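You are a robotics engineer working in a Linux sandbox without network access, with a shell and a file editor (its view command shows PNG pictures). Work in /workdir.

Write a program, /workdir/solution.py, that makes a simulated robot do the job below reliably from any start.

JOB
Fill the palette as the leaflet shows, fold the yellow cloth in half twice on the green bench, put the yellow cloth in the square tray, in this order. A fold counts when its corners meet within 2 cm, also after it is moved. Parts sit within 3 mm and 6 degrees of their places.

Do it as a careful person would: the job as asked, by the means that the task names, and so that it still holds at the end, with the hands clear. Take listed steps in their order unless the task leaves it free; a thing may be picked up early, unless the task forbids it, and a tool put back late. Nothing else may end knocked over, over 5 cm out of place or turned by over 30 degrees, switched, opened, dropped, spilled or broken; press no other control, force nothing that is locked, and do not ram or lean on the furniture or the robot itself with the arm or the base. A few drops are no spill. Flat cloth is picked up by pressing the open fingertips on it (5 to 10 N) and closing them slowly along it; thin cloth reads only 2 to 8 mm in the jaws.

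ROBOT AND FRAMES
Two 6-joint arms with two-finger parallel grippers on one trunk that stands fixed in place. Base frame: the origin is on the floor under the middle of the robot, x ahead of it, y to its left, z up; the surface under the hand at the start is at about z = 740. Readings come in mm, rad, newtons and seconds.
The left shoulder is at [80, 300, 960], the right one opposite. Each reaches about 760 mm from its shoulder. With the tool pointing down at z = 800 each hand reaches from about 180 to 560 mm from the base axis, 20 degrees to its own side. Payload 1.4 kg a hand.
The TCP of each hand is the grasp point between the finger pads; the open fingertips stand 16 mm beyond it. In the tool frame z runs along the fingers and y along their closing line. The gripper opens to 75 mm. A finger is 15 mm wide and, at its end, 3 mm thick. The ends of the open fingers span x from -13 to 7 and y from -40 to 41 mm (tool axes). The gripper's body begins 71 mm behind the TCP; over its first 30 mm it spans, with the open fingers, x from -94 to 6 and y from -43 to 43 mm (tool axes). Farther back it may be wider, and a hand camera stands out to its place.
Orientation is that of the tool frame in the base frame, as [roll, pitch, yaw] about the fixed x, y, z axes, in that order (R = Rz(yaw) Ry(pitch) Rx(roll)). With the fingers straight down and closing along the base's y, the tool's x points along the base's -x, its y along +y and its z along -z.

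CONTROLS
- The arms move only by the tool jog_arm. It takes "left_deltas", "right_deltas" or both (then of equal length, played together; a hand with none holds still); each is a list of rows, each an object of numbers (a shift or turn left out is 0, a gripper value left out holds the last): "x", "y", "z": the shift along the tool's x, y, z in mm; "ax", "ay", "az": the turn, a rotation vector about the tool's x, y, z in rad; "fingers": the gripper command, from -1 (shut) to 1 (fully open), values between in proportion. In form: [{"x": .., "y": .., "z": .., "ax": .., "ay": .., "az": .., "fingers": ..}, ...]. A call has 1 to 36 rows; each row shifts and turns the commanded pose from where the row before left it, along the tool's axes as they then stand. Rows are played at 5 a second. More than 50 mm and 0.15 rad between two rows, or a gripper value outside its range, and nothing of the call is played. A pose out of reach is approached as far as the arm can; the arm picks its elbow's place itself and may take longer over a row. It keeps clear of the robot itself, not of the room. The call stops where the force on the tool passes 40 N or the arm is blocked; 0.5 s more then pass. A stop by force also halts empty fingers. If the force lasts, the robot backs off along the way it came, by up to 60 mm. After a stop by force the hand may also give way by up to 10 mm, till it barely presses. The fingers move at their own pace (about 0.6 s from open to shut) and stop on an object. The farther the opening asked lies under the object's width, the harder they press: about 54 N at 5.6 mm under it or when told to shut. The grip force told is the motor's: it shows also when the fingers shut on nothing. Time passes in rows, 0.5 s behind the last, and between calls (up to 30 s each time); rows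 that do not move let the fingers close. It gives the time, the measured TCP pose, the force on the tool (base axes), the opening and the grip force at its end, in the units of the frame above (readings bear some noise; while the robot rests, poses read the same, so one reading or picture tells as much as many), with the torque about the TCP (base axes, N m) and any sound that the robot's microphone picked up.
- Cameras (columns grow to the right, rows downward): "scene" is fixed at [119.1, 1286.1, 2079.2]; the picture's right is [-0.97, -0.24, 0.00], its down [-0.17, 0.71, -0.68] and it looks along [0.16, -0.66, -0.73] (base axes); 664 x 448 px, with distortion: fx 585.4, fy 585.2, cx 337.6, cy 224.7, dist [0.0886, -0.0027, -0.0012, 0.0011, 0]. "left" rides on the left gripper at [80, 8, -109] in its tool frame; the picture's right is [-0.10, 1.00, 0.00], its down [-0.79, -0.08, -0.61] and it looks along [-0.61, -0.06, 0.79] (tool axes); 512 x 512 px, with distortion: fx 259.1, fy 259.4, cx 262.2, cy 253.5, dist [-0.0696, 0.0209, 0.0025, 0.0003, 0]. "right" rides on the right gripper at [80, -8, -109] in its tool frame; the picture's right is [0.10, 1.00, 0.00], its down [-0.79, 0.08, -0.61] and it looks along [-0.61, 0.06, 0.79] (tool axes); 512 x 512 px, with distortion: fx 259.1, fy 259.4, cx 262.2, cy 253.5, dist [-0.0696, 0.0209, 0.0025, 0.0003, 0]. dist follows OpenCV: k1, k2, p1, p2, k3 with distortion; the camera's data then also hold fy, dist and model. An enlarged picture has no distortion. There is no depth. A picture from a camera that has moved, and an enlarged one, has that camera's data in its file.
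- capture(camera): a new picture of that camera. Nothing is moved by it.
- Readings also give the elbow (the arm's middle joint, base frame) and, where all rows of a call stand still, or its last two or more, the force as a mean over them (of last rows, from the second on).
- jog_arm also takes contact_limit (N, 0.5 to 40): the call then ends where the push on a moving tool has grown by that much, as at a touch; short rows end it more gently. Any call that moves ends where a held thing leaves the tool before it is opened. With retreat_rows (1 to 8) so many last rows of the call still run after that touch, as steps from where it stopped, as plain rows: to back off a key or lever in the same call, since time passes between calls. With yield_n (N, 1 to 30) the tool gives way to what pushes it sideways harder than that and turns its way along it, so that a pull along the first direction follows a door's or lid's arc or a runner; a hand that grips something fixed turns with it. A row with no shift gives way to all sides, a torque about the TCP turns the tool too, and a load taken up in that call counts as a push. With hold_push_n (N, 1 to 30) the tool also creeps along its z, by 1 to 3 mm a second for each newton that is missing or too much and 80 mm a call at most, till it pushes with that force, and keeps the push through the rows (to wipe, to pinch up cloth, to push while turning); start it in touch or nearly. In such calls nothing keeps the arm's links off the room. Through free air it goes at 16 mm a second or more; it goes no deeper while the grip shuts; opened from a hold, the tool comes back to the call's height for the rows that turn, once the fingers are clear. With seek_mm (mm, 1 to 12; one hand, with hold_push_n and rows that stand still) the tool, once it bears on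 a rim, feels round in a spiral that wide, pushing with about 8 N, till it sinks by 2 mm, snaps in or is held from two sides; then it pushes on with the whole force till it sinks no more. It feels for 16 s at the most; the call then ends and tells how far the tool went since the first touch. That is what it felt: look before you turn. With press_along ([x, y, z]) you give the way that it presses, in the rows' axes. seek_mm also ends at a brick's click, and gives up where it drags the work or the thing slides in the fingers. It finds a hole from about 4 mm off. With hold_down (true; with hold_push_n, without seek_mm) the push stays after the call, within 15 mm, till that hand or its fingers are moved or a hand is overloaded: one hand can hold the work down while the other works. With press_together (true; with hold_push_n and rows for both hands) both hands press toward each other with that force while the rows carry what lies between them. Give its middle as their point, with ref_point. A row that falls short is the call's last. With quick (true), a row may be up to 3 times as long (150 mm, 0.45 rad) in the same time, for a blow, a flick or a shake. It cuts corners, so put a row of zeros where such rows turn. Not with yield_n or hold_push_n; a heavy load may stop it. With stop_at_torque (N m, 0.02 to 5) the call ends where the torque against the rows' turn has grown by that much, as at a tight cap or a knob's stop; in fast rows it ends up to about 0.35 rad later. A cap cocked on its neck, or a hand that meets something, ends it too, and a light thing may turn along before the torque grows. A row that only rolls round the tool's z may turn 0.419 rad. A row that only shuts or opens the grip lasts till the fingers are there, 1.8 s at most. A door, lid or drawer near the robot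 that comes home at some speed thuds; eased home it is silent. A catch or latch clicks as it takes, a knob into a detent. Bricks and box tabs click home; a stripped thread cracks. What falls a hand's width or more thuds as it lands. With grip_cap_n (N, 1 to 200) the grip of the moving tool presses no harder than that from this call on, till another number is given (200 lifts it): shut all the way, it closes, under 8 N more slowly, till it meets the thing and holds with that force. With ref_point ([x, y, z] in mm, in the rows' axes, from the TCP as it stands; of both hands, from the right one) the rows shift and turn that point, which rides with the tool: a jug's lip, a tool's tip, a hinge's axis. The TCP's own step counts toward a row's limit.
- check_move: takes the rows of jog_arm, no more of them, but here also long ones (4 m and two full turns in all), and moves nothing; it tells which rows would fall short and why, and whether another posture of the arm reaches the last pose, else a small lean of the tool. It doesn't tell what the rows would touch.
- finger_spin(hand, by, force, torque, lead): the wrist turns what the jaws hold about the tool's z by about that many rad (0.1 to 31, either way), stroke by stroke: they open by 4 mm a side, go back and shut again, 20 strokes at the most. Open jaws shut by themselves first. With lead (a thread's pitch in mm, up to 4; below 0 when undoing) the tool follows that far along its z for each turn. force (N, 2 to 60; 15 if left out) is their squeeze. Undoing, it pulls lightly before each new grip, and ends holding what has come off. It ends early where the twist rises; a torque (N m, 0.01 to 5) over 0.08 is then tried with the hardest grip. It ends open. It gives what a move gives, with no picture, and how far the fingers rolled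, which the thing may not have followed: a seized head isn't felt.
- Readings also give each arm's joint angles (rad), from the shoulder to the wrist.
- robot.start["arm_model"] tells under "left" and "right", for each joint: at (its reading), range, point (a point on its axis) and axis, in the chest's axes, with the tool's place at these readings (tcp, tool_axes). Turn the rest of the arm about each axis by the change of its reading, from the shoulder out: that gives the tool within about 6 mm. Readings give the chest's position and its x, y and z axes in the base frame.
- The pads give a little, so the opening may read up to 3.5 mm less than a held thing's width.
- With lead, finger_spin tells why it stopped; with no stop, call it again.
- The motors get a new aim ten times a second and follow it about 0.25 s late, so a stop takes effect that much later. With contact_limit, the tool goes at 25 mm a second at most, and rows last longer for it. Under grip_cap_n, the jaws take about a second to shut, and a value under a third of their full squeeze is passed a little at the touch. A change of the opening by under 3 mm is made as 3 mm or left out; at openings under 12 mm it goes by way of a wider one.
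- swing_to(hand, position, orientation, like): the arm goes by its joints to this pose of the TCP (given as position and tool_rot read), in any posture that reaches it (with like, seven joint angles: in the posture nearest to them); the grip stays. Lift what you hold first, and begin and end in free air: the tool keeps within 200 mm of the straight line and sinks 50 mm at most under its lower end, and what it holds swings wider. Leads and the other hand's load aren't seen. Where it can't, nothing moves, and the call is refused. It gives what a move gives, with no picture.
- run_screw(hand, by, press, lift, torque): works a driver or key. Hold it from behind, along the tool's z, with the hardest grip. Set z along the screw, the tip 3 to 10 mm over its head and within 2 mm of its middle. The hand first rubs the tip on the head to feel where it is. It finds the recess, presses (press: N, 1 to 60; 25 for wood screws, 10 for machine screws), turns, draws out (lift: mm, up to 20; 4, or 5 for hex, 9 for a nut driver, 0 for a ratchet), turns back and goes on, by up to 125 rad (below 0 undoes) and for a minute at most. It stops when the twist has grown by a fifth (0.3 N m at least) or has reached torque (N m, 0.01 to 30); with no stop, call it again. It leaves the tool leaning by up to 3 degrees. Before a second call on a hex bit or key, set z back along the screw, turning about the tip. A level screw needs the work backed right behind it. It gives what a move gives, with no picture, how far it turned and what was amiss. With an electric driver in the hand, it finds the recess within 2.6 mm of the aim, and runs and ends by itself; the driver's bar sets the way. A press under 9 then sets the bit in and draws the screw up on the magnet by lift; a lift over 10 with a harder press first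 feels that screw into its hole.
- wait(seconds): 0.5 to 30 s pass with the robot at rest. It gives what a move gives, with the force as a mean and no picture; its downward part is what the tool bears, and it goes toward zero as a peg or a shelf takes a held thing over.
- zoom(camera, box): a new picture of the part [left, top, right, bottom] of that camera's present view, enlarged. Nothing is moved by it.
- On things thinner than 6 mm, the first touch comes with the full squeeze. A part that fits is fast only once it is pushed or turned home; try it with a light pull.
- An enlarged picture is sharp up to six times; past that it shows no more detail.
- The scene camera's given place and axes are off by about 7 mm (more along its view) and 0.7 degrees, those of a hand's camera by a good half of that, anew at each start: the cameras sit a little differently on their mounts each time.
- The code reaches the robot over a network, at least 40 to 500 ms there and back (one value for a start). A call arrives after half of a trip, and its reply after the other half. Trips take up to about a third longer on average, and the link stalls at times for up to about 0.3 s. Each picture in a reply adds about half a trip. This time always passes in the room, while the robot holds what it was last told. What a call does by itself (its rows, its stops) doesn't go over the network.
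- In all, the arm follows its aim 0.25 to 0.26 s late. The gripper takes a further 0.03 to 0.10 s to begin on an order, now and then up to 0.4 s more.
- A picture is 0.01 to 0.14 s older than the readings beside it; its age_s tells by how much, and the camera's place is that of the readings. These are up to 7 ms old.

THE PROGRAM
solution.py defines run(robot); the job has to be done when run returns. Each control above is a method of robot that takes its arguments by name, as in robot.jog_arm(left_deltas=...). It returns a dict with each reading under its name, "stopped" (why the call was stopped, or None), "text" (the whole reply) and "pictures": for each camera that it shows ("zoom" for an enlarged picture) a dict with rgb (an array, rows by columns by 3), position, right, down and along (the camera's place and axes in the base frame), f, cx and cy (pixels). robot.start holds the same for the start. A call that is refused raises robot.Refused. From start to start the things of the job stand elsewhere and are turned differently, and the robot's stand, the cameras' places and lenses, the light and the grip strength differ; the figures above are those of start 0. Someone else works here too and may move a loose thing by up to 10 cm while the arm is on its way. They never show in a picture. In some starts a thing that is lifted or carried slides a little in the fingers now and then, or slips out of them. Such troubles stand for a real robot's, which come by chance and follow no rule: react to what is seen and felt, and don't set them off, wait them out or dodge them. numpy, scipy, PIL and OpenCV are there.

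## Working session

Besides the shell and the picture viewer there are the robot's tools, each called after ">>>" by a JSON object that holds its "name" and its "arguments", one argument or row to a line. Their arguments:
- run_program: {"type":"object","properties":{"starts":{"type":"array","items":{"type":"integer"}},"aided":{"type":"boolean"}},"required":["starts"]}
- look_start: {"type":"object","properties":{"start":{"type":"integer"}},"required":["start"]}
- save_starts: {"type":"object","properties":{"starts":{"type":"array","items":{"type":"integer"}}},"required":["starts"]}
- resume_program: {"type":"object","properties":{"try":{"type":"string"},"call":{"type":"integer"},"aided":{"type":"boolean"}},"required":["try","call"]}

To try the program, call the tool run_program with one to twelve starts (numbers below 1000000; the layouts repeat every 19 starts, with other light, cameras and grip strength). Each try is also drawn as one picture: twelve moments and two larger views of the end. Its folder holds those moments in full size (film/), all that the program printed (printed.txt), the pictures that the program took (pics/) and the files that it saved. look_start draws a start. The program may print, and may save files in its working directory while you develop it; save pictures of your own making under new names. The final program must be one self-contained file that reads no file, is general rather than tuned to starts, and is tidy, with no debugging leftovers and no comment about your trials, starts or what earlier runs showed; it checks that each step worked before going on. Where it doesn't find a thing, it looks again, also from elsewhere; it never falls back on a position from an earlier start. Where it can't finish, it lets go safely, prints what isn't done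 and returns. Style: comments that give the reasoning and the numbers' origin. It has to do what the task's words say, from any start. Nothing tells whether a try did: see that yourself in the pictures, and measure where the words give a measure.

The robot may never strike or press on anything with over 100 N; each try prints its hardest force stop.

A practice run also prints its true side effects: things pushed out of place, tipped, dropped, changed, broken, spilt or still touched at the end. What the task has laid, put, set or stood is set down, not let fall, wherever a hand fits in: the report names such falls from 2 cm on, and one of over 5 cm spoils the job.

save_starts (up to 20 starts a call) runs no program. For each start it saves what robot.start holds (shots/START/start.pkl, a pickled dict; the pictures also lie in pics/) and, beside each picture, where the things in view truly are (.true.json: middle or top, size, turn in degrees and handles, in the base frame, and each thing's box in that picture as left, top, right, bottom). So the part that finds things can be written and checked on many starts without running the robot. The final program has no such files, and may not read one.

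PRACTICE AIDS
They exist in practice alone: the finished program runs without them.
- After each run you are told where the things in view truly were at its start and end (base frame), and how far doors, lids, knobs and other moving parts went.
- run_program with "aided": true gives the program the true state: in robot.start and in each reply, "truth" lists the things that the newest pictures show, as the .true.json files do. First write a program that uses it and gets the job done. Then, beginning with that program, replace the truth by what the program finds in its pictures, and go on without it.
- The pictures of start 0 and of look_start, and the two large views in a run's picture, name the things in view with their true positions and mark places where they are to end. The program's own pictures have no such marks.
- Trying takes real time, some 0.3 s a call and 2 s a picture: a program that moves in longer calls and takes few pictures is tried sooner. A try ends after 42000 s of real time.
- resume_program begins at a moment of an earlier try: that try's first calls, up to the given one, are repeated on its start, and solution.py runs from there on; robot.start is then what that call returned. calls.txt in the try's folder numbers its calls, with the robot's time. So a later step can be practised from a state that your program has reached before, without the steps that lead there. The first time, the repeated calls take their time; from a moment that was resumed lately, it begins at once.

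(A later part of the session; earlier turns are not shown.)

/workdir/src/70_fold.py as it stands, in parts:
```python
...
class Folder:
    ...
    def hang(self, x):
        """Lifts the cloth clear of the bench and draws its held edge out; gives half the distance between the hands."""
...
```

```bash
cd /workdir && cat > exp/f4.py <<'EOF'
"what makes the hem land askew"
import glob,re,numpy as np
np.set_printoptions(precision=0,suppress=True,linewidth=200)
rows=[]
for f in sorted(glob.glob('/workdir/runs/0[56]*/notes.txt')):
    if int(f.split('/')[3][:3])<56: continue
    k=0; hang=None; backs=[]; half=None
    for l in open(f):
        if l.startswith('  hang'):
            backs=[]
            m=re.match(r'  hang (\[\[.*?\]\])',l)
            if m: hang=np.array(eval(m[1]))
            else:
                m=re.match(r'  hang L1 (\[.*?\]) 2-1 (\[.*?\]) \| L4 (\[.*?\]) 3-4 (\[.*?\])',l)
                if m: L1,a,L4,b=[np.array(eval(x)) for x in m.groups()]; hang=np.array([L1,L1+a,L4+b,L4])
        if l.startswith('  half'): half=l.strip()
        m=re.match(r'  back L1 (\[.*?\]) 2-1 (\[.*?\]) \| L4 (\[.*?\]) 3-4 (\[.*?\])',l)
        if m: backs.append((eval(m[1]),eval(m[3])))
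        m=re.match(r'fold1 L1 (\[.*?\]) 2-1 (\[.*?\]) \| L4 (\[.*?\]) 3-4 (\[.*?\]) d (\[.*?\])',l)
        if m:
            L1,a,L4,b,d=[np.array(eval(x)) for x in m.groups()]
            o=np.argsort(hang[:,2]); lo=hang[sorted(o[:2],key=lambda i:-hang[i,1])]; hi=hang[sorted(o[2:],key=lambda i:-hang[i,1])]
            rows.append((backs[-1][0][0]-backs[-1][1][0],f.split('/')[3],k,'hang lo',lo.tolist(),'hi z',hi[:,2].tolist(),'back',backs,'d',d.tolist(),a.tolist(),b.tolist())); k+=1
for r in sorted(rows): print(*r)
EOF
python3 exp/f4.py | sed 's/, /,/g' | cut -c1-200
```

```text
-28 059_start25 0 hang lo [[287,170,765],[254,-135,796]] hi z [1050,1045] back [([289,167,741],[317,-138,748])] d [4,4] [1,4,1] [0,4,0]
-28 064_start204 0 hang lo [[316,184,749],[293,-113,770]] hi z [1053,1053] back [([266,192,741],[294,-112,741])] d [31,19] [23,17,12] [-6,18,1]
-26 064_start201 1 hang lo [[286,176,761],[248,-129,778]] hi z [1071,1058] back [([272,166,744],[298,-145,741])] d [16,8] [-8,-10,9] [-1,8,2]
-25 063_start19 1 hang lo [[285,184,767],[322,-120,782]] hi z [1051,1073] back [([287,175,751],[312,-129,752])] d [8,28] [8,2,-1] [-14,24,-2]
-21 064_start201 3 hang lo [[283,167,768],[298,-126,787]] hi z [1043,1075] back [([288,169,746],[309,-130,741])] d [28,30] [27,7,-5] [3,17,25]
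-21 064_start203 0 hang lo [[296,194,766],[261,-109,786]] hi z [1055,1046] back [([298,193,756],[319,-117,749])] d [6,23] [2,-6,1] [12,19,-5]
-19 063_start2 2 hang lo [[297,211,768],[279,-73,786]] hi z [1047,1043] back [([293,218,741],[312,-68,769])] d [4,17] [1,-3,2] [8,-13,7]
-19 064_start201 0 hang lo [[272,177,769],[285,-133,778]] hi z [1045,1062] back [([276,178,747],[295,-131,741])] d [12,10] [11,5,-2] [-3,9,3]
-16 059_start44 0 hang lo [[299,175,764],[297,-125,782]] hi z [1049,1061] back [([290,175,741],[306,-135,743])] d [17,26] [-5,-16,0] [5,22,13]
-15 064_start204 3 hang lo [[295,197,761],[279,-109,780]] hi z [1048,1060] back [([294,197,746],[309,-110,741])] d [4,7] [-2,1,3] [5,2,4]
-14 060_start28 1 hang lo [[263,199,773],[262,-103,775]] hi z [1051,1047] back [([277,197,741],[291,-110,748])] d [18,12] [6,1,17] [-9,8,-3]
-13 063_start2 1 hang lo [[300,196,767],[295,-102,788]] hi z [1054,1064] back [([299,203,743],[312,-96,748])] d [7,18] [3,4,5] [-14,12,-1]
-12 063_start38 1 hang lo [[294,192,765],[279,-110,772]] hi z [1048,1055] back [([290,188,743],[302,-121,749])] d [6,7] [-3,-5,1] [7,-1,2]
-12 064_start208 0 hang lo [[305,204,786],[287,-85,779]] hi z [1064,1053] back [([305,208,741],[317,-102,743])] d [11,14] [3,-9,5] [13,-3,5]
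-9 058_start10 0 hang lo [[282,166,770],[228,-130,796]] hi z [1048,1052] back [([293,165,760],[302,-133,741])] d [23,14] [15,11,-13] [-4,13,2]
-9 058_start47 0 hang lo [[247,189,780],[295,-108,770]] hi z [1064,1051] back [([278,180,759],[287,-120,741])] d [2,8] [0,0,2] [-1,8,2]
-9 060_start6 0 hang lo [[266,188,773],[282,-114,771]] hi z [1048,1064] back [([284,186,741],[293,-123,741])] d [4,14] [3,0,2] [1,10,10]
-8 060_start44 0 hang lo [[324,183,771],[283,-123,776]] hi z [1049,1062] back [([290,188,743],[298,-123,746])] d [3,6] [3,1,1] [0,6,0]
-8 064_start209 1 hang lo [[266,201,775],[301,-100,769]] hi z [1059,1054] back [([287,195,741],[295,-113,741])] d [8,18] [1,3,7] [-11,14,3]
-7 063_start6 0 hang lo [[285,195,772],[272,-114,767]] hi z [1058,1051] back [([278,190,743],[285,-118,741])] d [11,7] [7,8,3] [0,7,2]
-7 064_start205 0 hang lo [[285,199,771],[263,-106,785]] hi z [1048,1066] back [([296,197,756],[303,-107,741])] d [7,8] [3,6,0] [-4,7,1]
-6 060_start19 0 hang lo [[319,197,779],[281,-106,768]] hi z [1061,1049] back [([295,193,747],[301,-117,742])] d [6,6] [4,4,3] [-3,5,0]
-6 060_start19 1 hang lo [[280,204,766],[298,-89,772]] hi z [1048,1047] back [([295,201,741],[301,-96,750])] d [14,13] [6,-13,2] [3,-12,3]
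-5 063_start44 0 hang lo [[280,182,766],[302,-120,771]] hi z [1047,1054] back [([284,190,745],[289,-117,741])] d [7,14] [-2,-7,1] [2,14,2]
-5 063_start44 1 hang lo [[285,181,767],[291,-126,787]] hi z [1054,1068] back [([293,185,741],[298,-124,746])] d [19,3] [19,0,2] [2,2,2]
-4 060_start38 1 hang lo [[293,188,766],[291,-113,768]] hi z [1046,1053] back [([288,193,741],[292,-115,748])] d [19,14] [19,1,2] [1,14,-1]
-4 064_start204 1 hang lo [[288,196,777],[276,-98,782]] hi z [1050,1036] back [([304,212,741],[308,-97,741])] d [33,18] [-29,-13,9] [-5,17,1]
-4 064_start208 1 hang lo [[268,203,780],[290,-108,788]] hi z [1064,1067] back [([304,203,744],[308,-109,741])] d [10,10] [6,5,6] [-2,9,3]
-3 060_start2 1 hang lo [[307,213,765],[335,-84,771]] hi z [1052,1064] back [([286,216,741],[289,-89,751])] d [7,11] [2,-6,3] [7,8,3]
-3 060_start25 0 hang lo [[285,197,785],[283,-95,769]] hi z [1050,1041] back [([306,196,741],[309,-114,747])] d [5,18] [2,-4,3] [2,18,-1]
-3 063_start28 1 hang lo [[294,201,766],[252,-69,777]] hi z [1050,1053] back [([288,205,742],[291,-80,771])] d [22,7] [21,7,1] [-5,5,-1]
-2 060_start25 1 hang lo [[297,175,769],[318,-122,780]] hi z [1053,1081] back [([297,176,761],[299,-122,742])] d [3,10] [-1,-3,1] [-1,9,4]
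-2 063_start28 0 hang lo [[269,190,766],[298,-115,767]] hi z [1048,1049] back [([286,196,741],[288,-114,741])] d [7,7] [4,6,1] [2,6,2]
-2 064_start204 2 hang lo [[299,211,765],[280,-92,766]] hi z [1047,1048] back [([286,215,748],[288,-95,741])] d [6,21] [3,4,3] [-17,13,0]
-1 058_start6 0 hang lo [[262,190,769],[254,-115,771]] hi z [1050,1053] back [([274,195,741],[275,-115,741])] d [7,17] [3,6,1] [-1,17,2]
-1 059_start21 0 hang lo [[281,213,770],[283,-92,769]] hi z [1051,1051] back [([295,217,752],[296,-95,742])] d [11,8] [9,0,7] [-1,8,2]
-1 060_start28 0 hang lo [[270,196,768],[273,-112,767]] hi z [1049,1050] back [([281,198,741],[282,-111,741])] d [6,7] [3,5,2] [4,5,2]
-1 063_start10 1 hang lo [[302,166,782],[313,-127,787]] hi z [1063,1058] back [([312,167,743],[313,-126,745])] d [30,19] [-25,-16,0] [-5,8,17]
0 063_start38 2 hang lo [[319,181,782],[299,-122,789]] hi z [1060,1066] back [([317,185,756],[317,-118,741])] d [10,14] [2,-3,9] [-1,14,3]
1 058_start28 0 hang lo [[260,187,766],[265,-115,771]] hi z [1052,1050] back [([280,196,745],[279,-112,741])] d [7,13] [1,7,1] [1,13,2]
1 059_start38 0 hang lo [[288,194,765],[293,-115,772]] hi z [1049,1050] back [([289,196,741],[288,-115,741])] d [4,5] [2,3,2] [3,4,1]
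2 058_start14 0 hang lo [[289,218,770],[265,-80,767]] hi z [1053,1051] back [([281,215,750],[279,-88,747])] d [3,22] [0,2,2] [-8,20,-1]
2 059_start19 0 hang lo [[278,192,776],[302,-112,768]] hi z [1050,1050] back [([293,193,755],[291,-114,743])] d [6,19] [2,6,1] [5,15,11]
3 058_start21 0 hang lo [[260,212,774],[260,-90,767]] hi z [1052,1051] back [([288,212,756],[285,-94,741])] d [11,8] [6,5,8] [-1,8,1]
3 058_start44 0 hang lo [[270,190,767],[243,-110,770]] hi z [1050,1052] back [([278,194,741],[275,-113,742])] d [8,15] [5,6,1] [1,15,1]
3 059_start14 0 hang lo [[304,213,770],[295,-94,767]] hi z [1069,1050] back [([287,216,753],[284,-92,741])] d [9,9] [3,8,3] [1,9,2]
3 063_start38 0 hang lo [[258,191,775],[275,-111,767]] hi z [1049,1049] back [([293,193,754],[290,-114,742])] d [10,8] [5,6,-6] [-4,7,-2]
3 063_start6 1 hang lo [[280,167,770],[305,-116,773]] hi z [1053,1051] back [([299,180,741],[296,-125,743])] d [4,11] [3,2,1] [-1,11,1]
4 059_start2 0 hang lo [[273,209,770],[264,-94,768]] hi z [1050,1051] back [([288,209,759],[284,-96,742])] d [10,17] [3,1,9] [-3,17,1]
4 060_start38 0 hang lo [[260,187,771],[268,-115,767]] hi z [1047,1049] back [([293,194,751],[289,-114,742])] d [5,5] [-4,2,2] [3,3,2]
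4 060_start47 0 hang lo [[253,184,774],[306,-107,773]] hi z [1049,1052] back [([296,187,760],[292,-115,741])] d [7,8] [1,5,5] [1,8,2]
5 058_start2 0 hang lo [[260,221,773],[263,-90,766]] hi z [1052,1052] back [([278,223,752],[273,-88,745])] d [8,17] [5,5,3] [1,17,-3]
5 060_start14 1 hang lo [[248,219,778],[274,-84,768]] hi z [1083,1053] back [([298,224,751],[293,-85,741])] d [5,20] [-3,3,3] [20,4,2]
6 058_start19 0 hang lo [[256,198,775],[298,-108,770]] hi z [1063,1052] back [([288,200,749],[282,-109,743])] d [10,9] [1,4,9] [-3,8,-1]
6 058_start25 0 hang lo [[293,200,771],[274,-110,767]] hi z [1058,1053] back [([281,200,741],[275,-109,746])] d [8,21] [-2,8,1] [-17,12,-3]
6 060_start21 1 hang lo [[263,203,773],[321,-77,775]] hi z [1044,1083] back [([296,220,741],[290,-87,743])] d [8,27] [-8,-1,2] [-25,8,8]
6 060_start9 1 hang lo [[256,182,783],[280,-109,767]] hi z [1048,1049] back [([302,185,763],[296,-111,749])] d [9,28] [5,7,3] [28,2,-4]
6 063_start25 1 hang lo [[262,155,792],[296,-118,780]] hi z [1056,1060] back [([318,167,763],[312,-116,748])] d [31,10] [23,11,-17] [-1,9,-3]
7 060_start44 1 hang lo [[304,177,770],[263,-114,773]] hi z [1052,1053] back [([296,170,741],[289,-113,750])] d [34,10] [33,10,1] [1,10,-2]
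7 063_start9 0 hang lo [[251,179,775],[274,-114,769]] hi z [1049,1051] back [([294,180,761],[287,-118,741])] d [10,8] [5,9,1] [0,8,2]
7 064_start209 0 hang lo [[292,195,781],[295,-111,769]] hi z [1059,1051] back [([296,191,755],[289,-116,741])] d [7,9] [2,6,3] [0,9,1]
7 064_start211 0 hang lo [[267,216,770],[277,-95,767]] hi z [1049,1051] back [([286,219,755],[279,-91,741])] d [5,16] [5,2,0] [1,16,2]
8 059_start28 0 hang lo [[248,179,773],[270,-114,771]] hi z [1048,1051] back [([295,185,760],[287,-114,741])] d [8,7] [5,6,3] [4,6,2]
8 063_start19 0 hang lo [[278,193,772],[277,-113,769]] hi z [1066,1051] back [([293,199,750],[285,-110,742])] d [10,7] [2,2,10] [-1,7,1]
9 059_start9 0 hang lo [[277,198,773],[298,-106,776]] hi z [1056,1057] back [([304,206,759],[295,-98,741])] d [4,34] [2,3,0] [-4,34,0]
9 063_start10 0 hang lo [[266,183,772],[292,-115,770]] hi z [1049,1053] back [([296,187,756],[287,-115,741])] d [13,4] [9,9,-2] [-1,4,1]
10 059_start6 0 hang lo [[287,196,773],[252,-109,769]] hi z [1051,1050] back [([292,195,750],[282,-113,744])] d [3,5] [-2,0,2] [4,1,2]
10 063_start25 0 hang lo [[310,196,773],[268,-107,768]] hi z [1058,1053] back [([288,203,741],[278,-106,744])] d [6,5] [4,4,1] [-1,5,0]
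10 064_start211 1 hang lo [[273,214,771],[273,-84,764]] hi z [1047,1066] back [([299,218,753],[289,-92,745])] d [6,18] [4,-1,5] [2,13,13]
11 063_start21 1 hang lo [[274,215,771],[278,-88,762]] hi z [1057,1069] back [([298,218,745],[287,-86,745])] d [3,28] [1,0,3] [15,11,21]
12 058_start38 0 hang lo [[271,191,773],[259,-113,768]] hi z [1050,1049] back [([289,194,755],[277,-112,742])] d [3,9] [-1,1,3] [-5,8,-1]
12 060_start9 0 hang lo [[260,194,780],[285,-109,770]] hi z [1058,1055] back [([299,193,758],[287,-108,741])] d [9,15] [3,-1,8] [2,15,2]
13 060_start21 2 hang lo [[293,229,783],[270,-76,784]] hi z [1063,1058] back [([312,227,743],[299,-80,743])] d [6,13] [5,3,2] [-2,10,8]
13 060_start6 1 hang lo [[295,204,778],[263,-80,768]] hi z [1048,1077] back [([298,202,742],[293,-92,763]),([305,209,742],[292,-90,759])] d [18,42] [14,-11,-2] [-26,32,-5]
13 063_start2 0 hang lo [[279,229,775],[267,-86,767]] hi z [1055,1051] back [([295,228,754],[282,-84,741])] d [7,20] [5,4,3] [18,9,2]
15 059_start10 0 hang lo [[289,184,773],[285,-122,769]] hi z [1051,1053] back [([301,187,758],[286,-114,741])] d [20,34] [11,10,-14] [11,16,28]
15 063_start21 2 hang lo [[284,208,778],[284,-97,769]] hi z [1052,1065] back [([302,207,754],[287,-97,746])] d [11,31] [-6,-5,-8] [14,9,26]
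15 063_start9 1 hang lo [[301,182,815],[284,-106,793]] hi z [1069,1066] back [([341,188,748],[326,-110,741])] d [5,10] [1,4,-2] [-1,9,4]
16 060_start21 0 hang lo [[279,219,772],[296,-88,765]] hi z [1052,1050] back [([297,225,754],[281,-88,746])] d [5,8] [5,2,-1] [0,8,-1]
16 063_start47 0 hang lo [[281,201,777],[280,-102,769]] hi z [1058,1049] back [([305,198,759],[289,-102,741])] d [6,6] [2,5,2] [0,6,2]
16 064_start201 2 hang lo [[292,212,785],[286,-99,764]] hi z [1039,1048] back [([312,207,745],[296,-105,741])] d [4,8] [-1,-4,1] [4,7,2]
17 058_start9 0 hang lo [[282,192,783],[281,-109,767]] hi z [1060,1050] back [([297,192,760],[280,-106,741])] d [7,10] [0,7,2] [-4,9,1]
18 059_start47 0 hang lo [[289,200,775],[287,-106,768]] hi z [1051,1050] back [([299,200,759],[281,-101,741])] d [5,10] [0,5,2] [4,9,3]
18 063_start21 0 hang lo [[288,212,778],[272,-90,772]] hi z [1057,1054] back [([311,206,762],[293,-90,741])] d [12,11] [5,10,5] [-7,9,0]
22 064_start203 1 hang lo [[312,195,773],[282,-95,770]] hi z [1059,1071] back [([317,206,741],[295,-96,741])] d [18,25] [-6,-15,8] [12,4,22]
23 063_start14 0 hang lo [[306,222,780],[284,-82,768]] hi z [1052,1054] back [([309,228,755],[286,-77,742])] d [14,16] [5,11,7] [8,14,2]
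24 060_start2 0 hang lo [[289,219,777],[273,-84,766]] hi z [1059,1051] back [([307,216,762],[283,-80,741])] d [6,18] [5,4,1] [1,18,2]
29 060_start14 0 hang lo [[340,206,774],[280,-93,766]] hi z [1070,1049] back [([319,211,754],[290,-98,741])] d [48,16] [47,0,-9] [5,15,2]
32 060_start10 0 hang lo [[305,182,786],[308,-119,772]] hi z [1054,1054] back [([327,175,741],[295,-115,746])] d [25,25] [-18,14,9] [24,7,0]
76 064_start207 0 hang lo [[239,186,779],[316,-77,767]] hi z [1071,1052] back [([366,188,741],[290,-78,741])] d [40,15] [-7,39,8] [-2,15,1]
```

```bash
cd /workdir && for s in 201 204 208 209; do echo == $s; grep -h "^DROPPED\|IRON\|swept\|^fold2\|   lower\|  over L1\|PLOUGH\|right off" runs/064_start$s/notes.txt | cut -c1-250; done
```

```text
== 201
  over L1 [275, 178, 748] 2-1 [22, 7, -3] | L4 [295, -131, 741] 3-4 [32, 14, 21] d [23, 41] top 766.0 log 49
DROPPED L1 [273, 178, 745] 2-1 [10, 5, -2] | L4 [295, -132, 741] 3-4 [8, 8, 6] d [11, 13] top 758.0 log 49
  IRON left 0.058 0.03 down [ 0.3 -1.5  4.8] slid [-15.5  -3.6   0.5] lean 0.06
   swept L1 [259, 181, 741] 2-1 [0, -4, 7] | L4 [295, -133, 741] 3-4 [1, 11, 4] d [8, 12] top 757.0 log 49
  IRON right 0.054 0.035 down [1.  0.5 1.4] slid [-15.9  -1.6   0.8] lean 0.06
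   swept L1 [250, 172, 744] 2-1 [12, 5, -1] | L4 [313, -137, 741] 3-4 [-3, 9, 2] d [13, 10] top 758.0 log 49
  over L1 [266, 165, 746] 2-1 [46, -13, 21] | L4 [297, -145, 741] 3-4 [32, 14, 18] d [52, 39] top 767.0 log 63
DROPPED L1 [267, 169, 745] 2-1 [3, -19, 18] | L4 [297, -147, 741] 3-4 [4, 9, 4] d [26, 11] top 763.0 log 63
  IRON left 0.06 0.047 down [-0.5 -0.2  4.9] slid [-18.   -2.7   1.2] lean 0.06
   swept L1 [281, 174, 743] 2-1 [-7, -10, 11] | L4 [294, -141, 741] 3-4 [5, 8, 4] d [16, 10] top 757.0 log 63
  IRON right 0.059 0.038 down [1.  0.5 1.6] slid [-16.9  -0.9   0.4] lean 0.06
   swept L1 [275, 170, 744] 2-1 [-7, -11, 9] | L4 [312, -144, 741] 3-4 [-2, 7, 2] d [16, 8] top 757.0 log 63
  over L1 [308, 203, 748] 2-1 [5, -12, 3] | L4 [292, -103, 742] 3-4 [25, 14, 12] d [13, 31] top 771.0 log 78
DROPPED L1 [308, 204, 741] 2-1 [1, -7, 2] | L4 [290, -109, 741] 3-4 [21, 13, 2] d [7, 25] top 772.0 log 78
  IRON left 0.066 0.05 down [0.2 0.7 4.8] slid [-18.4   0.1   0.9] lean 0.06
   swept L1 [325, 209, 741] 2-1 [-2, -3, 1] | L4 [288, -106, 741] 3-4 [19, 8, 2] d [4, 21] top 778.0 log 78
  IRON right 0.054 0.042 down [ 1.2 -0.1  1.4] slid [-17.7   1.1   0.8] lean 0.06
   swept L1 [313, 205, 741] 2-1 [-2, -4, 1] | L4 [306, -112, 741] 3-4 [3, 7, 2] d [5, 8] top 772.0 log 78
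  PLOUGH left 36.0 w 2.5 down [0.7 2.  6.5] slid [-4.  20.1  0.9] lean 0.0 0.03 [[0, -1, 0], [0, -1, 0], [-13, 9, 3], [4, 29, 0]] corner [-25.7 -29.8] held [[21, -14, 15], [7, -2, 22]]
  PLOUGH right 36.0 w 4.0 down [ 0.6  2.5 -0.5] slid [ 0.1 17.4 -0.1] lean 0.2 -0.07 [[4, 0, 0], [4, 1, 0], [0, 0, 0], [0, 0, 0]] corner [ 17.4 -33.8] held [[118, 9, 2], [107, 18, 15]]
   lower [307.7 200.3 740. ] seen [314.7 202.8 741.5] holds [ 23.5 -17.1] held [[13, -9, 7], [10, 1, 20]]
  over L1 [311, 206, 741] 2 [-2, -3, 1] 3 [19, -14, 26] 4 [23, -22, 11] max 35 top 792.0 log 90
  right off L1 [311, 207, 741] 2 [-2, -3, 1] 3 [15, -15, 26] 4 [19, -23, 11] max 34 top 795.0 log 91
fold2 L1 [311, 207, 741] 2 [-2, -3, 1] 3 [12, -7, 18] 4 [11, -13, 16] max 23 top 794.0 log 91
  IRON left 0.053 0.044 down [-0.4 -0.2  7.9] slid [ 1.3 20.3  1.1] lean 0.06
   swept L1 [305, 194, 741] 2 [-1, -3, 1] 3 [14, -4, 17] 4 [13, -9, 17] max 23 top 786.0 log 92
  PLOUGH left 58.0 w 10.0 down [1.4 2.3 2.8] slid [-5.6 21.6  0.4] lean 0.0 0.15 [[0, -4, 0], [0, -4, 0], [-1, -5, 0], [0, -4, 0]] corner [-63.7 -58.2] held [[50, 110, 20], [51, 106, 19]]
  over L1 [287, 169, 747] 2-1 [20, 3, 3] | L4 [308, -131, 741] 3-4 [42, 27, 27] d [20, 57] top 769.0 log 154
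DROPPED L1 [284, 175, 746] 2-1 [23, 6, -4] | L4 [305, -135, 741] 3-4 [15, 32, 28] d [24, 45] top 769.0 log 154
  IRON left 0.062 0.032 down [-1.2 -0.7  4.8] slid [-13.4  -3.    0.5] lean 0.06
   swept L1 [284, 176, 746] 2-1 [28, 5, -4] | L4 [305, -133, 741] 3-4 [14, 33, 28] d [29, 45] top 769.0 log 154
  IRON right 0.055 0.039 down [0.7 0.7 1.2] slid [-16.5  -0.3   0.8] lean 0.06
   swept L1 [273, 170, 747] 2-1 [27, 7, -5] | L4 [323, -139, 741] 3-4 [1, 17, 24] d [28, 29] top 765.0 log 154
== 204
  over L1 [265, 194, 741] 2-1 [44, 15, 7] | L4 [296, -114, 741] 3-4 [28, 16, 14] d [47, 35] top 764.0 log 43
DROPPED L1 [260, 198, 741] 2-1 [26, 16, 14] | L4 [298, -112, 741] 3-4 [-5, 19, 4] d [34, 20] top 756.0 log 43
  IRON left 0.054 0.044 down [0.3 0.  4.8] slid [-18.6  -2.2   1.2] lean 0.06
   swept L1 [273, 202, 741] 2-1 [25, 17, 12] | L4 [296, -109, 741] 3-4 [-4, 18, 4] d [33, 19] top 756.0 log 43
  IRON right 0.058 0.044 down [1.2 1.7 0.8] slid [-18.5  -1.5   1.4] lean 0.06
   swept L1 [269, 199, 741] 2-1 [22, 18, 12] | L4 [310, -111, 741] 3-4 [-7, 17, 2] d [31, 18] top 756.0 log 43
  over L1 [301, 211, 741] 2-1 [28, 9, 17] | L4 [308, -97, 741] 3-4 [21, 21, 10] d [34, 31] top 767.0 log 57
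DROPPED L1 [302, 212, 741] 2-1 [2, 5, 6] | L4 [308, -97, 741] 3-4 [-2, 22, 1] d [8, 22] top 769.0 log 57
  IRON left 0.061 0.043 down [0.1 0.1 4.9] slid [-17.7   0.2   0.9] lean 0.06
   swept L1 [314, 214, 741] 2-1 [-29, -13, 0] | L4 [307, -95, 741] 3-4 [-3, 22, 1] d [32, 22] top 765.0 log 57
  IRON right 0.059 0.047 down [1.1 2.  1.4] slid [-19.2  -0.3   1.4] lean 0.06
   swept L1 [310, 214, 741] 2-1 [-28, -13, 8] | L4 [316, -99, 741] 3-4 [-6, 17, 1] d [32, 18] top 767.0 log 57
  over L1 [288, 215, 750] 2-1 [19, 7, 8] | L4 [283, -93, 741] 3-4 [30, 14, 18] d [22, 38] top 772.0 log 89
DROPPED L1 [285, 218, 746] 2-1 [2, 6, 3] | L4 [279, -95, 741] 3-4 [-6, 10, 1] d [7, 12] top 758.0 log 89
  IRON left 0.059 0.025 down [ 0.3 -0.3  4.8] slid [-12.8  -1.8   0.1] lean 0.06
   swept L1 [293, 219, 741] 2-1 [-3, -2, 12] | L4 [279, -92, 741] 3-4 [-11, 13, 1] d [13, 17] top 759.0 log 89
  IRON right 0.066 0.051 down [-1.  -0.5  1.4] slid [-17.8   0.1   1.3] lean 0.06
   swept L1 [279, 213, 746] 2-1 [3, 4, 3] | L4 [296, -98, 741] 3-4 [-21, 12, 0] d [6, 24] top 758.0 log 89
  over L1 [292, 197, 746] 2-1 [26, 11, 4] | L4 [309, -110, 741] 3-4 [42, 14, 23] d [29, 50] top 769.0 log 108
DROPPED L1 [289, 201, 747] 2-1 [3, 0, 7] | L4 [308, -111, 742] 3-4 [10, 2, 8] d [8, 13] top 759.0 log 108
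  IRON left 0.053 0.041 down [ 1.3 -1.3  4.8] slid [-18.3  -1.2   0.8] lean 0.06
   swept L1 [302, 206, 745] 2-1 [-2, 1, 2] | L4 [306, -106, 742] 3-4 [10, 2, 8] d [3, 13] top 758.0 log 108
  IRON right 0.059 0.047 down [-0.4  1.5  0.8] slid [-17.7  -1.3   1.6] lean 0.06
   swept L1 [295, 200, 744] 2-1 [-2, 1, 3] | L4 [322, -112, 742] 3-4 [5, 2, 4] d [4, 7] top 752.0 log 108
  PLOUGH left 36.0 w 2.9 down [0.9 1.8 6.5] slid [-3.4 18.   0.9] lean 0.15 0.07 [[-1, -5, 1], [-1, -5, 0], [6, 21, 25], [13, 19, 14]] corner [-24.8 -33.5] held [[15, -3, -11], [15, -9, 3]]
  PLOUGH right 36.0 w 4.0 down [ 1.5  3.3 -2.8] slid [-3.2 17.1  0.9] lean 0.2 0.07 [[4, 2, 0], [5, 3, 0], [0, 0, 0], [0, 0, 1]] corner [ 20.5 -31.9] held [[90, 57, -10], [91, 48, -3]]
   lower [297.2 191.3 740. ] seen [305.  195.1 741.5] holds [ 29.  -13.8] held [[12, 0, -13], [18, 1, 0]]
  over L1 [300, 204, 742] 2 [-1, 2, 4] 3 [23, -3, 32] 4 [18, -12, 23] max 40 top 788.0 log 120
  right off L1 [299, 204, 741] 2 [-1, 2, 4] 3 [22, -3, 34] 4 [15, -13, 25] max 41 top 786.0 log 121
fold2 L1 [300, 204, 742] 2 [-2, 1, 4] 3 [11, 14, 3] 4 [-5, -5, 5] max 25 top 784.0 log 121
  IRON left 0.058 0.062 down [-0.  -0.1  6.8] slid [-0.6 21.9  2.4] lean 0.06
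   swept L1 [296, 192, 741] 2 [-1, 2, 2] 3 [-6, 19, 2] 4 [-11, -6, 5] max 26 top 781.0 log 122
  IRON left 0.058 0.051 down [-0.  -0.8  6.7] slid [-15.3  12.7   1.4] lean 0.06
   swept L1 [303, 185, 741] 2 [-1, 2, 2] 3 [-6, 19, 2] 4 [-13, -4, 3] max 24 top 781.0 log 128
== 208
  over L1 [297, 211, 741] 2-1 [40, -14, 20] | L4 [316, -102, 745] 3-4 [31, 22, 19] d [47, 42] top 780.0 log 55
DROPPED L1 [297, 209, 741] 2-1 [3, -9, 6] | L4 [318, -107, 746] 3-4 [16, 0, 13] d [11, 21] top 781.0 log 55
  IRON left 0.056 0.038 down [-0.3 -0.6  4. ] slid [-17.1  -0.6   0.8] lean 0.06
   swept L1 [312, 213, 741] 2-1 [2, -8, 5] | L4 [315, -101, 746] 3-4 [15, -1, 13] d [10, 20] top 779.0 log 55
  IRON right 0.056 0.035 down [-0.6 -0.2  1.2] slid [-16.6   0.3   0.4] lean 0.06
   swept L1 [302, 207, 741] 2-1 [3, -9, 5] | L4 [333, -104, 746] 3-4 [14, -3, 9] d [11, 17] top 780.0 log 55
  PLOUGH left 36.0 w 2.4 down [0.8 1.5 5.9] slid [-0.  13.1  1. ] lean 0.15 0.06 [[-1, -5, 0], [-1, -4, 0], [6, 20, 9], [6, 16, 12]] corner [-25.  -32.9] held [[13, -3, 0], [26, -3, 0]]
  PLOUGH left 40.0 w 2.7 down [ 0.5 -0.4  5.6] slid [-1.4 19.3  1.5] lean 0.1 0.06 [[0, 1, 0], [0, 0, 0], [9, 25, 8], [6, 26, 13]] corner [-24.2 -41. ] held [[8, -3, -2], [26, 1, 2]]
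  PLOUGH right 36.0 w 2.5 down [ 2.   3.1 -1.2] slid [-3.3 16.5  0.1] lean 0.2 0.06 [[2, 0, 0], [2, 1, 0], [0, 0, 0], [0, 1, 1]] corner [ 19.7 -31.9] held [[97, 47, -3], [113, 49, 9]]
   lower [296.9 196.7 740. ] seen [309.3 205.1 741.5] holds [ 28.8 -21.9] held [[6, 0, -2], [22, 12, 6]]
  over L1 [304, 204, 741] 2 [2, -8, 3] 3 [31, -8, 27] 4 [11, -9, 20] max 42 top 782.0 log 68
  right off L1 [304, 204, 741] 2 [2, -8, 3] 3 [31, -8, 27] 4 [10, -10, 20] max 42 top 773.0 log 69
fold2 L1 [304, 204, 741] 2 [2, -8, 2] 3 [14, 11, 0] 4 [-2, -8, 2] max 25 top 773.0 log 69
  IRON left 0.059 0.056 down [-0.1 -0.4  6.5] slid [-0.9 20.3  1.6] lean 0.06
   swept L1 [300, 191, 741] 2 [1, -9, 1] 3 [10, 12, 0] 4 [-4, -9, 1] max 25 top 774.0 log 70
  IRON left 0.059 0.05 down [ 0.2 -0.3  5.5] slid [-15.6  10.5   1.5] lean 0.06
   swept L1 [309, 186, 741] 2 [0, -10, 1] 3 [8, 12, 0] 4 [-6, -10, 0] max 26 top 773.0 log 76
  over L1 [303, 204, 745] 2-1 [36, -4, 22] | L4 [308, -109, 741] 3-4 [40, 19, 22] d [42, 49] top 767.0 log 94
DROPPED L1 [303, 205, 741] 2-1 [7, 4, 7] | L4 [309, -110, 741] 3-4 [3, 11, 7] d [11, 13] top 754.0 log 94
  IRON left 0.06 0.04 down [ 0.4 -0.5  4. ] slid [-17.8  -0.1   0.9] lean 0.06
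   swept L1 [317, 208, 741] 2-1 [6, 6, 7] | L4 [307, -107, 741] 3-4 [3, 12, 7] d [11, 14] top 752.0 log 94
  IRON right 0.057 0.034 down [0.1 1.9 1.1] slid [-16.9   0.    0.7] lean 0.06
   swept L1 [311, 205, 741] 2-1 [6, 5, 6] | L4 [324, -112, 741] 3-4 [-2, 10, 5] d [10, 11] top 750.0 log 94
  PLOUGH left 36.0 w 2.7 down [0.2 0.  5.8] slid [-2.5 20.6  0.6] lean 0.1 0.01 [[0, -2, 0], [-1, -2, 0], [0, 16, 11], [7, 19, 7]] corner [-26.  -30.2] held [[31, -5, 3], [22, -12, 10]]
  PLOUGH right 36.0 w 2.7 down [ 2.2  3.3 -1. ] slid [-0.3 16.8  0. ] lean 0.2 0.01 [[1, 0, 0], [2, 0, 0], [0, 0, 1], [0, 0, 0]] corner [ 18.1 -33.1] held [[114, 44, 11], [108, 39, 4]]
   lower [312.  201.9 740. ] seen [314.9 202.1 741.5] holds [ 27.3 -13.8] held [[32, 4, 6], [24, -3, 7]]
  over L1 [311, 200, 741] 2 [5, 6, 7] 3 [2, -2, 17] 4 [9, -6, 22] max 25 top 787.0 log 106
  right off L1 [311, 200, 741] 2 [5, 6, 7] 3 [2, -2, 17] 4 [9, -6, 22] max 25 top 780.0 log 107
fold2 L1 [311, 200, 741] 2 [5, 6, 3] 3 [1, 0, 3] 4 [2, -4, 13] max 14 top 763.0 log 107
  IRON left 0.06 0.052 down [1.2 0.4 6.7] slid [-0.6 19.1  1.6] lean 0.06
   swept L1 [305, 186, 741] 2 [4, 6, 3] 3 [1, -1, 3] 4 [2, -7, 13] max 17 top 763.0 log 108
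  PLOUGH left 58.0 w 3.2 down [0.7 1.3 2.7] slid [-0.4 21.4  0.4] lean 0.0 0.07 [[-2, -6, 0], [-2, -7, 0], [-2, -6, 1], [-2, -10, 1]] corner [-67.3 -52.1] held [[76, 107, 30], [75, 102, 19]]
== 209
  over L1 [294, 192, 755] 2-1 [26, 1, 2] | L4 [289, -116, 742] 3-4 [27, 9, 14] d [26, 32] top 766.0 log 49
DROPPED L1 [286, 194, 753] 2-1 [-2, 3, 3] | L4 [291, -117, 742] 3-4 [0, 9, 1] d [5, 9] top 756.0 log 49
  IRON left 0.059 0.043 down [ 0.  -0.3  4.5] slid [-18.4   0.    0.9] lean 0.06
   swept L1 [297, 201, 748] 2-1 [2, 4, 6] | L4 [289, -113, 742] 3-4 [1, 9, 2] d [7, 9] top 754.0 log 49
  IRON right 0.056 0.03 down [ 0.5 -0.2  2. ] slid [-16.   -0.6   0.6] lean 0.06
   swept L1 [290, 195, 749] 2-1 [2, 6, 3] | L4 [308, -118, 742] 3-4 [-1, 8, 1] d [7, 8] top 752.0 log 49
  PLOUGH left 36.0 w 3.1 down [-0.2  0.3  6.4] slid [-0.1 20.6  0.6] lean 0.1 0.02 [[-5, -8, -1], [-5, -9, -1], [11, 17, 16], [9, 23, 12]] corner [-25.1 -30.9] held [[16, -6, 1], [19, -10, 5]]
  PLOUGH right 36.0 w 2.7 down [ 3.   3.2 -0.5] slid [ 0.1 20.9  0.5] lean 0.2 0.02 [[0, 0, 0], [0, 0, 0], [0, 0, 0], [0, 0, 0]] corner [ 17.7 -32.7] held [[88, 34, -6], [87, 27, -7]]
   lower [291.1 192.7 740. ] seen [291.3 188.9 741.5] holds [ 27.2 -13.6] held [[19, -1, 0], [19, -9, 5]]
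  over L1 [286, 192, 747] 2 [3, 5, 2] 3 [15, -7, 20] 4 [16, -15, 23] max 32 top 780.0 log 61
  right off L1 [286, 192, 747] 2 [3, 5, 3] 3 [16, -7, 20] 4 [16, -16, 23] max 32 top 770.0 log 62
fold2 L1 [286, 192, 746] 2 [2, 5, 3] 3 [7, 1, 12] 4 [6, -4, 13] max 15 top 761.0 log 62
  IRON left 0.057 0.049 down [ 0.5 -0.5  6.5] slid [ 0.1 21.2  1.6] lean 0.06
   swept L1 [283, 181, 746] 2 [2, 5, 1] 3 [5, 3, 7] 4 [5, -2, 9] max 11 top 757.0 log 63
  PLOUGH left 58.0 w 10.9 down [1.1 0.9 3.4] slid [-0.1 21.2  0.2] lean 0.0 0.0 [[0, -3, 0], [1, -2, 0], [1, -3, 0], [0, -2, 1]] corner [-71.  -46.9] held [[67, 116, 24], [68, 111, 21]]
  IRON left 0.051 0.046 down [ 1.5 -0.3  8.5] slid [-13.9  14.2   1.5] lean 0.06
   swept L1 [299, -53, 747] 2 [2, 2, 1] 3 [1, -1, 2] 4 [-2, -9, 3] max 12 top 763.0 log 82
  over L1 [287, 195, 741] 2-1 [38, -3, 19] | L4 [299, -114, 742] 3-4 [21, 11, 22] d [43, 32] top 768.0 log 123
DROPPED L1 [284, 198, 741] 2-1 [6, 2, 11] | L4 [299, -116, 744] 3-4 [-7, 9, 8] d [13, 14] top 761.0 log 123
  IRON left 0.059 0.043 down [0.4 0.4 4.6] slid [-18.6  -0.5   1. ] lean 0.06
   swept L1 [299, 203, 741] 2-1 [6, 3, 13] | L4 [297, -112, 744] 3-4 [-7, 10, 7] d [15, 14] top 760.0 log 123
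  IRON right 0.055 0.021 down [ 0.1 -0.   2.1] slid [-12.9   0.    0.2] lean 0.06
   swept L1 [291, 198, 741] 2-1 [1, 3, 7] | L4 [301, -110, 741] 3-4 [-11, 13, 2] d [8, 17] top 758.0 log 123
  PLOUGH left 36.0 w 2.7 down [1.8 0.5 6. ] slid [-1.9 13.1  1.2] lean 0.05 -0.02 [[-2, -10, 0], [-18, -22, -5], [21, -12, 14], [-2, 12, 0]] corner [-28.3 -30.1] held [[16, -18, 1], [29, -11, 19]]
  PLOUGH left 40.0 w 3.1 down [ 0.3 -0.   6. ] slid [ 1.2 18.8  0.8] lean 0.0 -0.02 [[0, 0, 0], [0, 1, 0], [6, 7, -3], [11, 23, 15]] corner [-27.1 -41.1] held [[29, -13, 15], [20, -5, 6]]
  PLOUGH right 36.0 w 2.3 down [ 2.1  3.2 -0.2] slid [ 1.6 20.   0.2] lean 0.2 -0.02 [[0, 0, 0], [0, 0, 0], [0, 0, 0], [0, 0, 0]] corner [ 17.3 -33.5] held [[100, 21, 5], [94, 35, 3]]
   lower [291.1 196.7 740. ] seen [277.7 183.5 741.5] holds [ 26.9 -26.1] held [[30, -11, 16], [22, -2, 7]]
  over L1 [297, 207, 741] 2 [-15, -4, 2] 3 [-21, -56, 21] 4 [-11, -44, 22] max 63 top 781.0 log 136
  right off L1 [297, 207, 741] 2 [-14, -4, 2] 3 [-22, -56, 20] 4 [-12, -44, 22] max 63 top 783.0 log 137
fold2 L1 [297, 207, 741] 2 [-18, -4, 3] 3 [-20, -38, 25] 4 [-12, -20, 26] max 50 top 768.0 log 137
  IRON left 0.064 0.058 down [-0.1  0.4  6.4] slid [ 1.  20.4  2. ] lean 0.06
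   swept L1 [291, 196, 741] 2 [-17, -6, 0] 3 [-29, -4, 13] 4 [-17, -18, 10] max 32 top 766.0 log 138
  IRON left 0.058 0.05 down [0.9 0.1 6.1] slid [-12.4  15.1   1.4] lean 0.06
   swept L1 [299, 187, 741] 2 [-18, -5, 0] 3 [-31, 0, 1] 4 [-18, -17, 12] max 31 top 765.0 log 144
```

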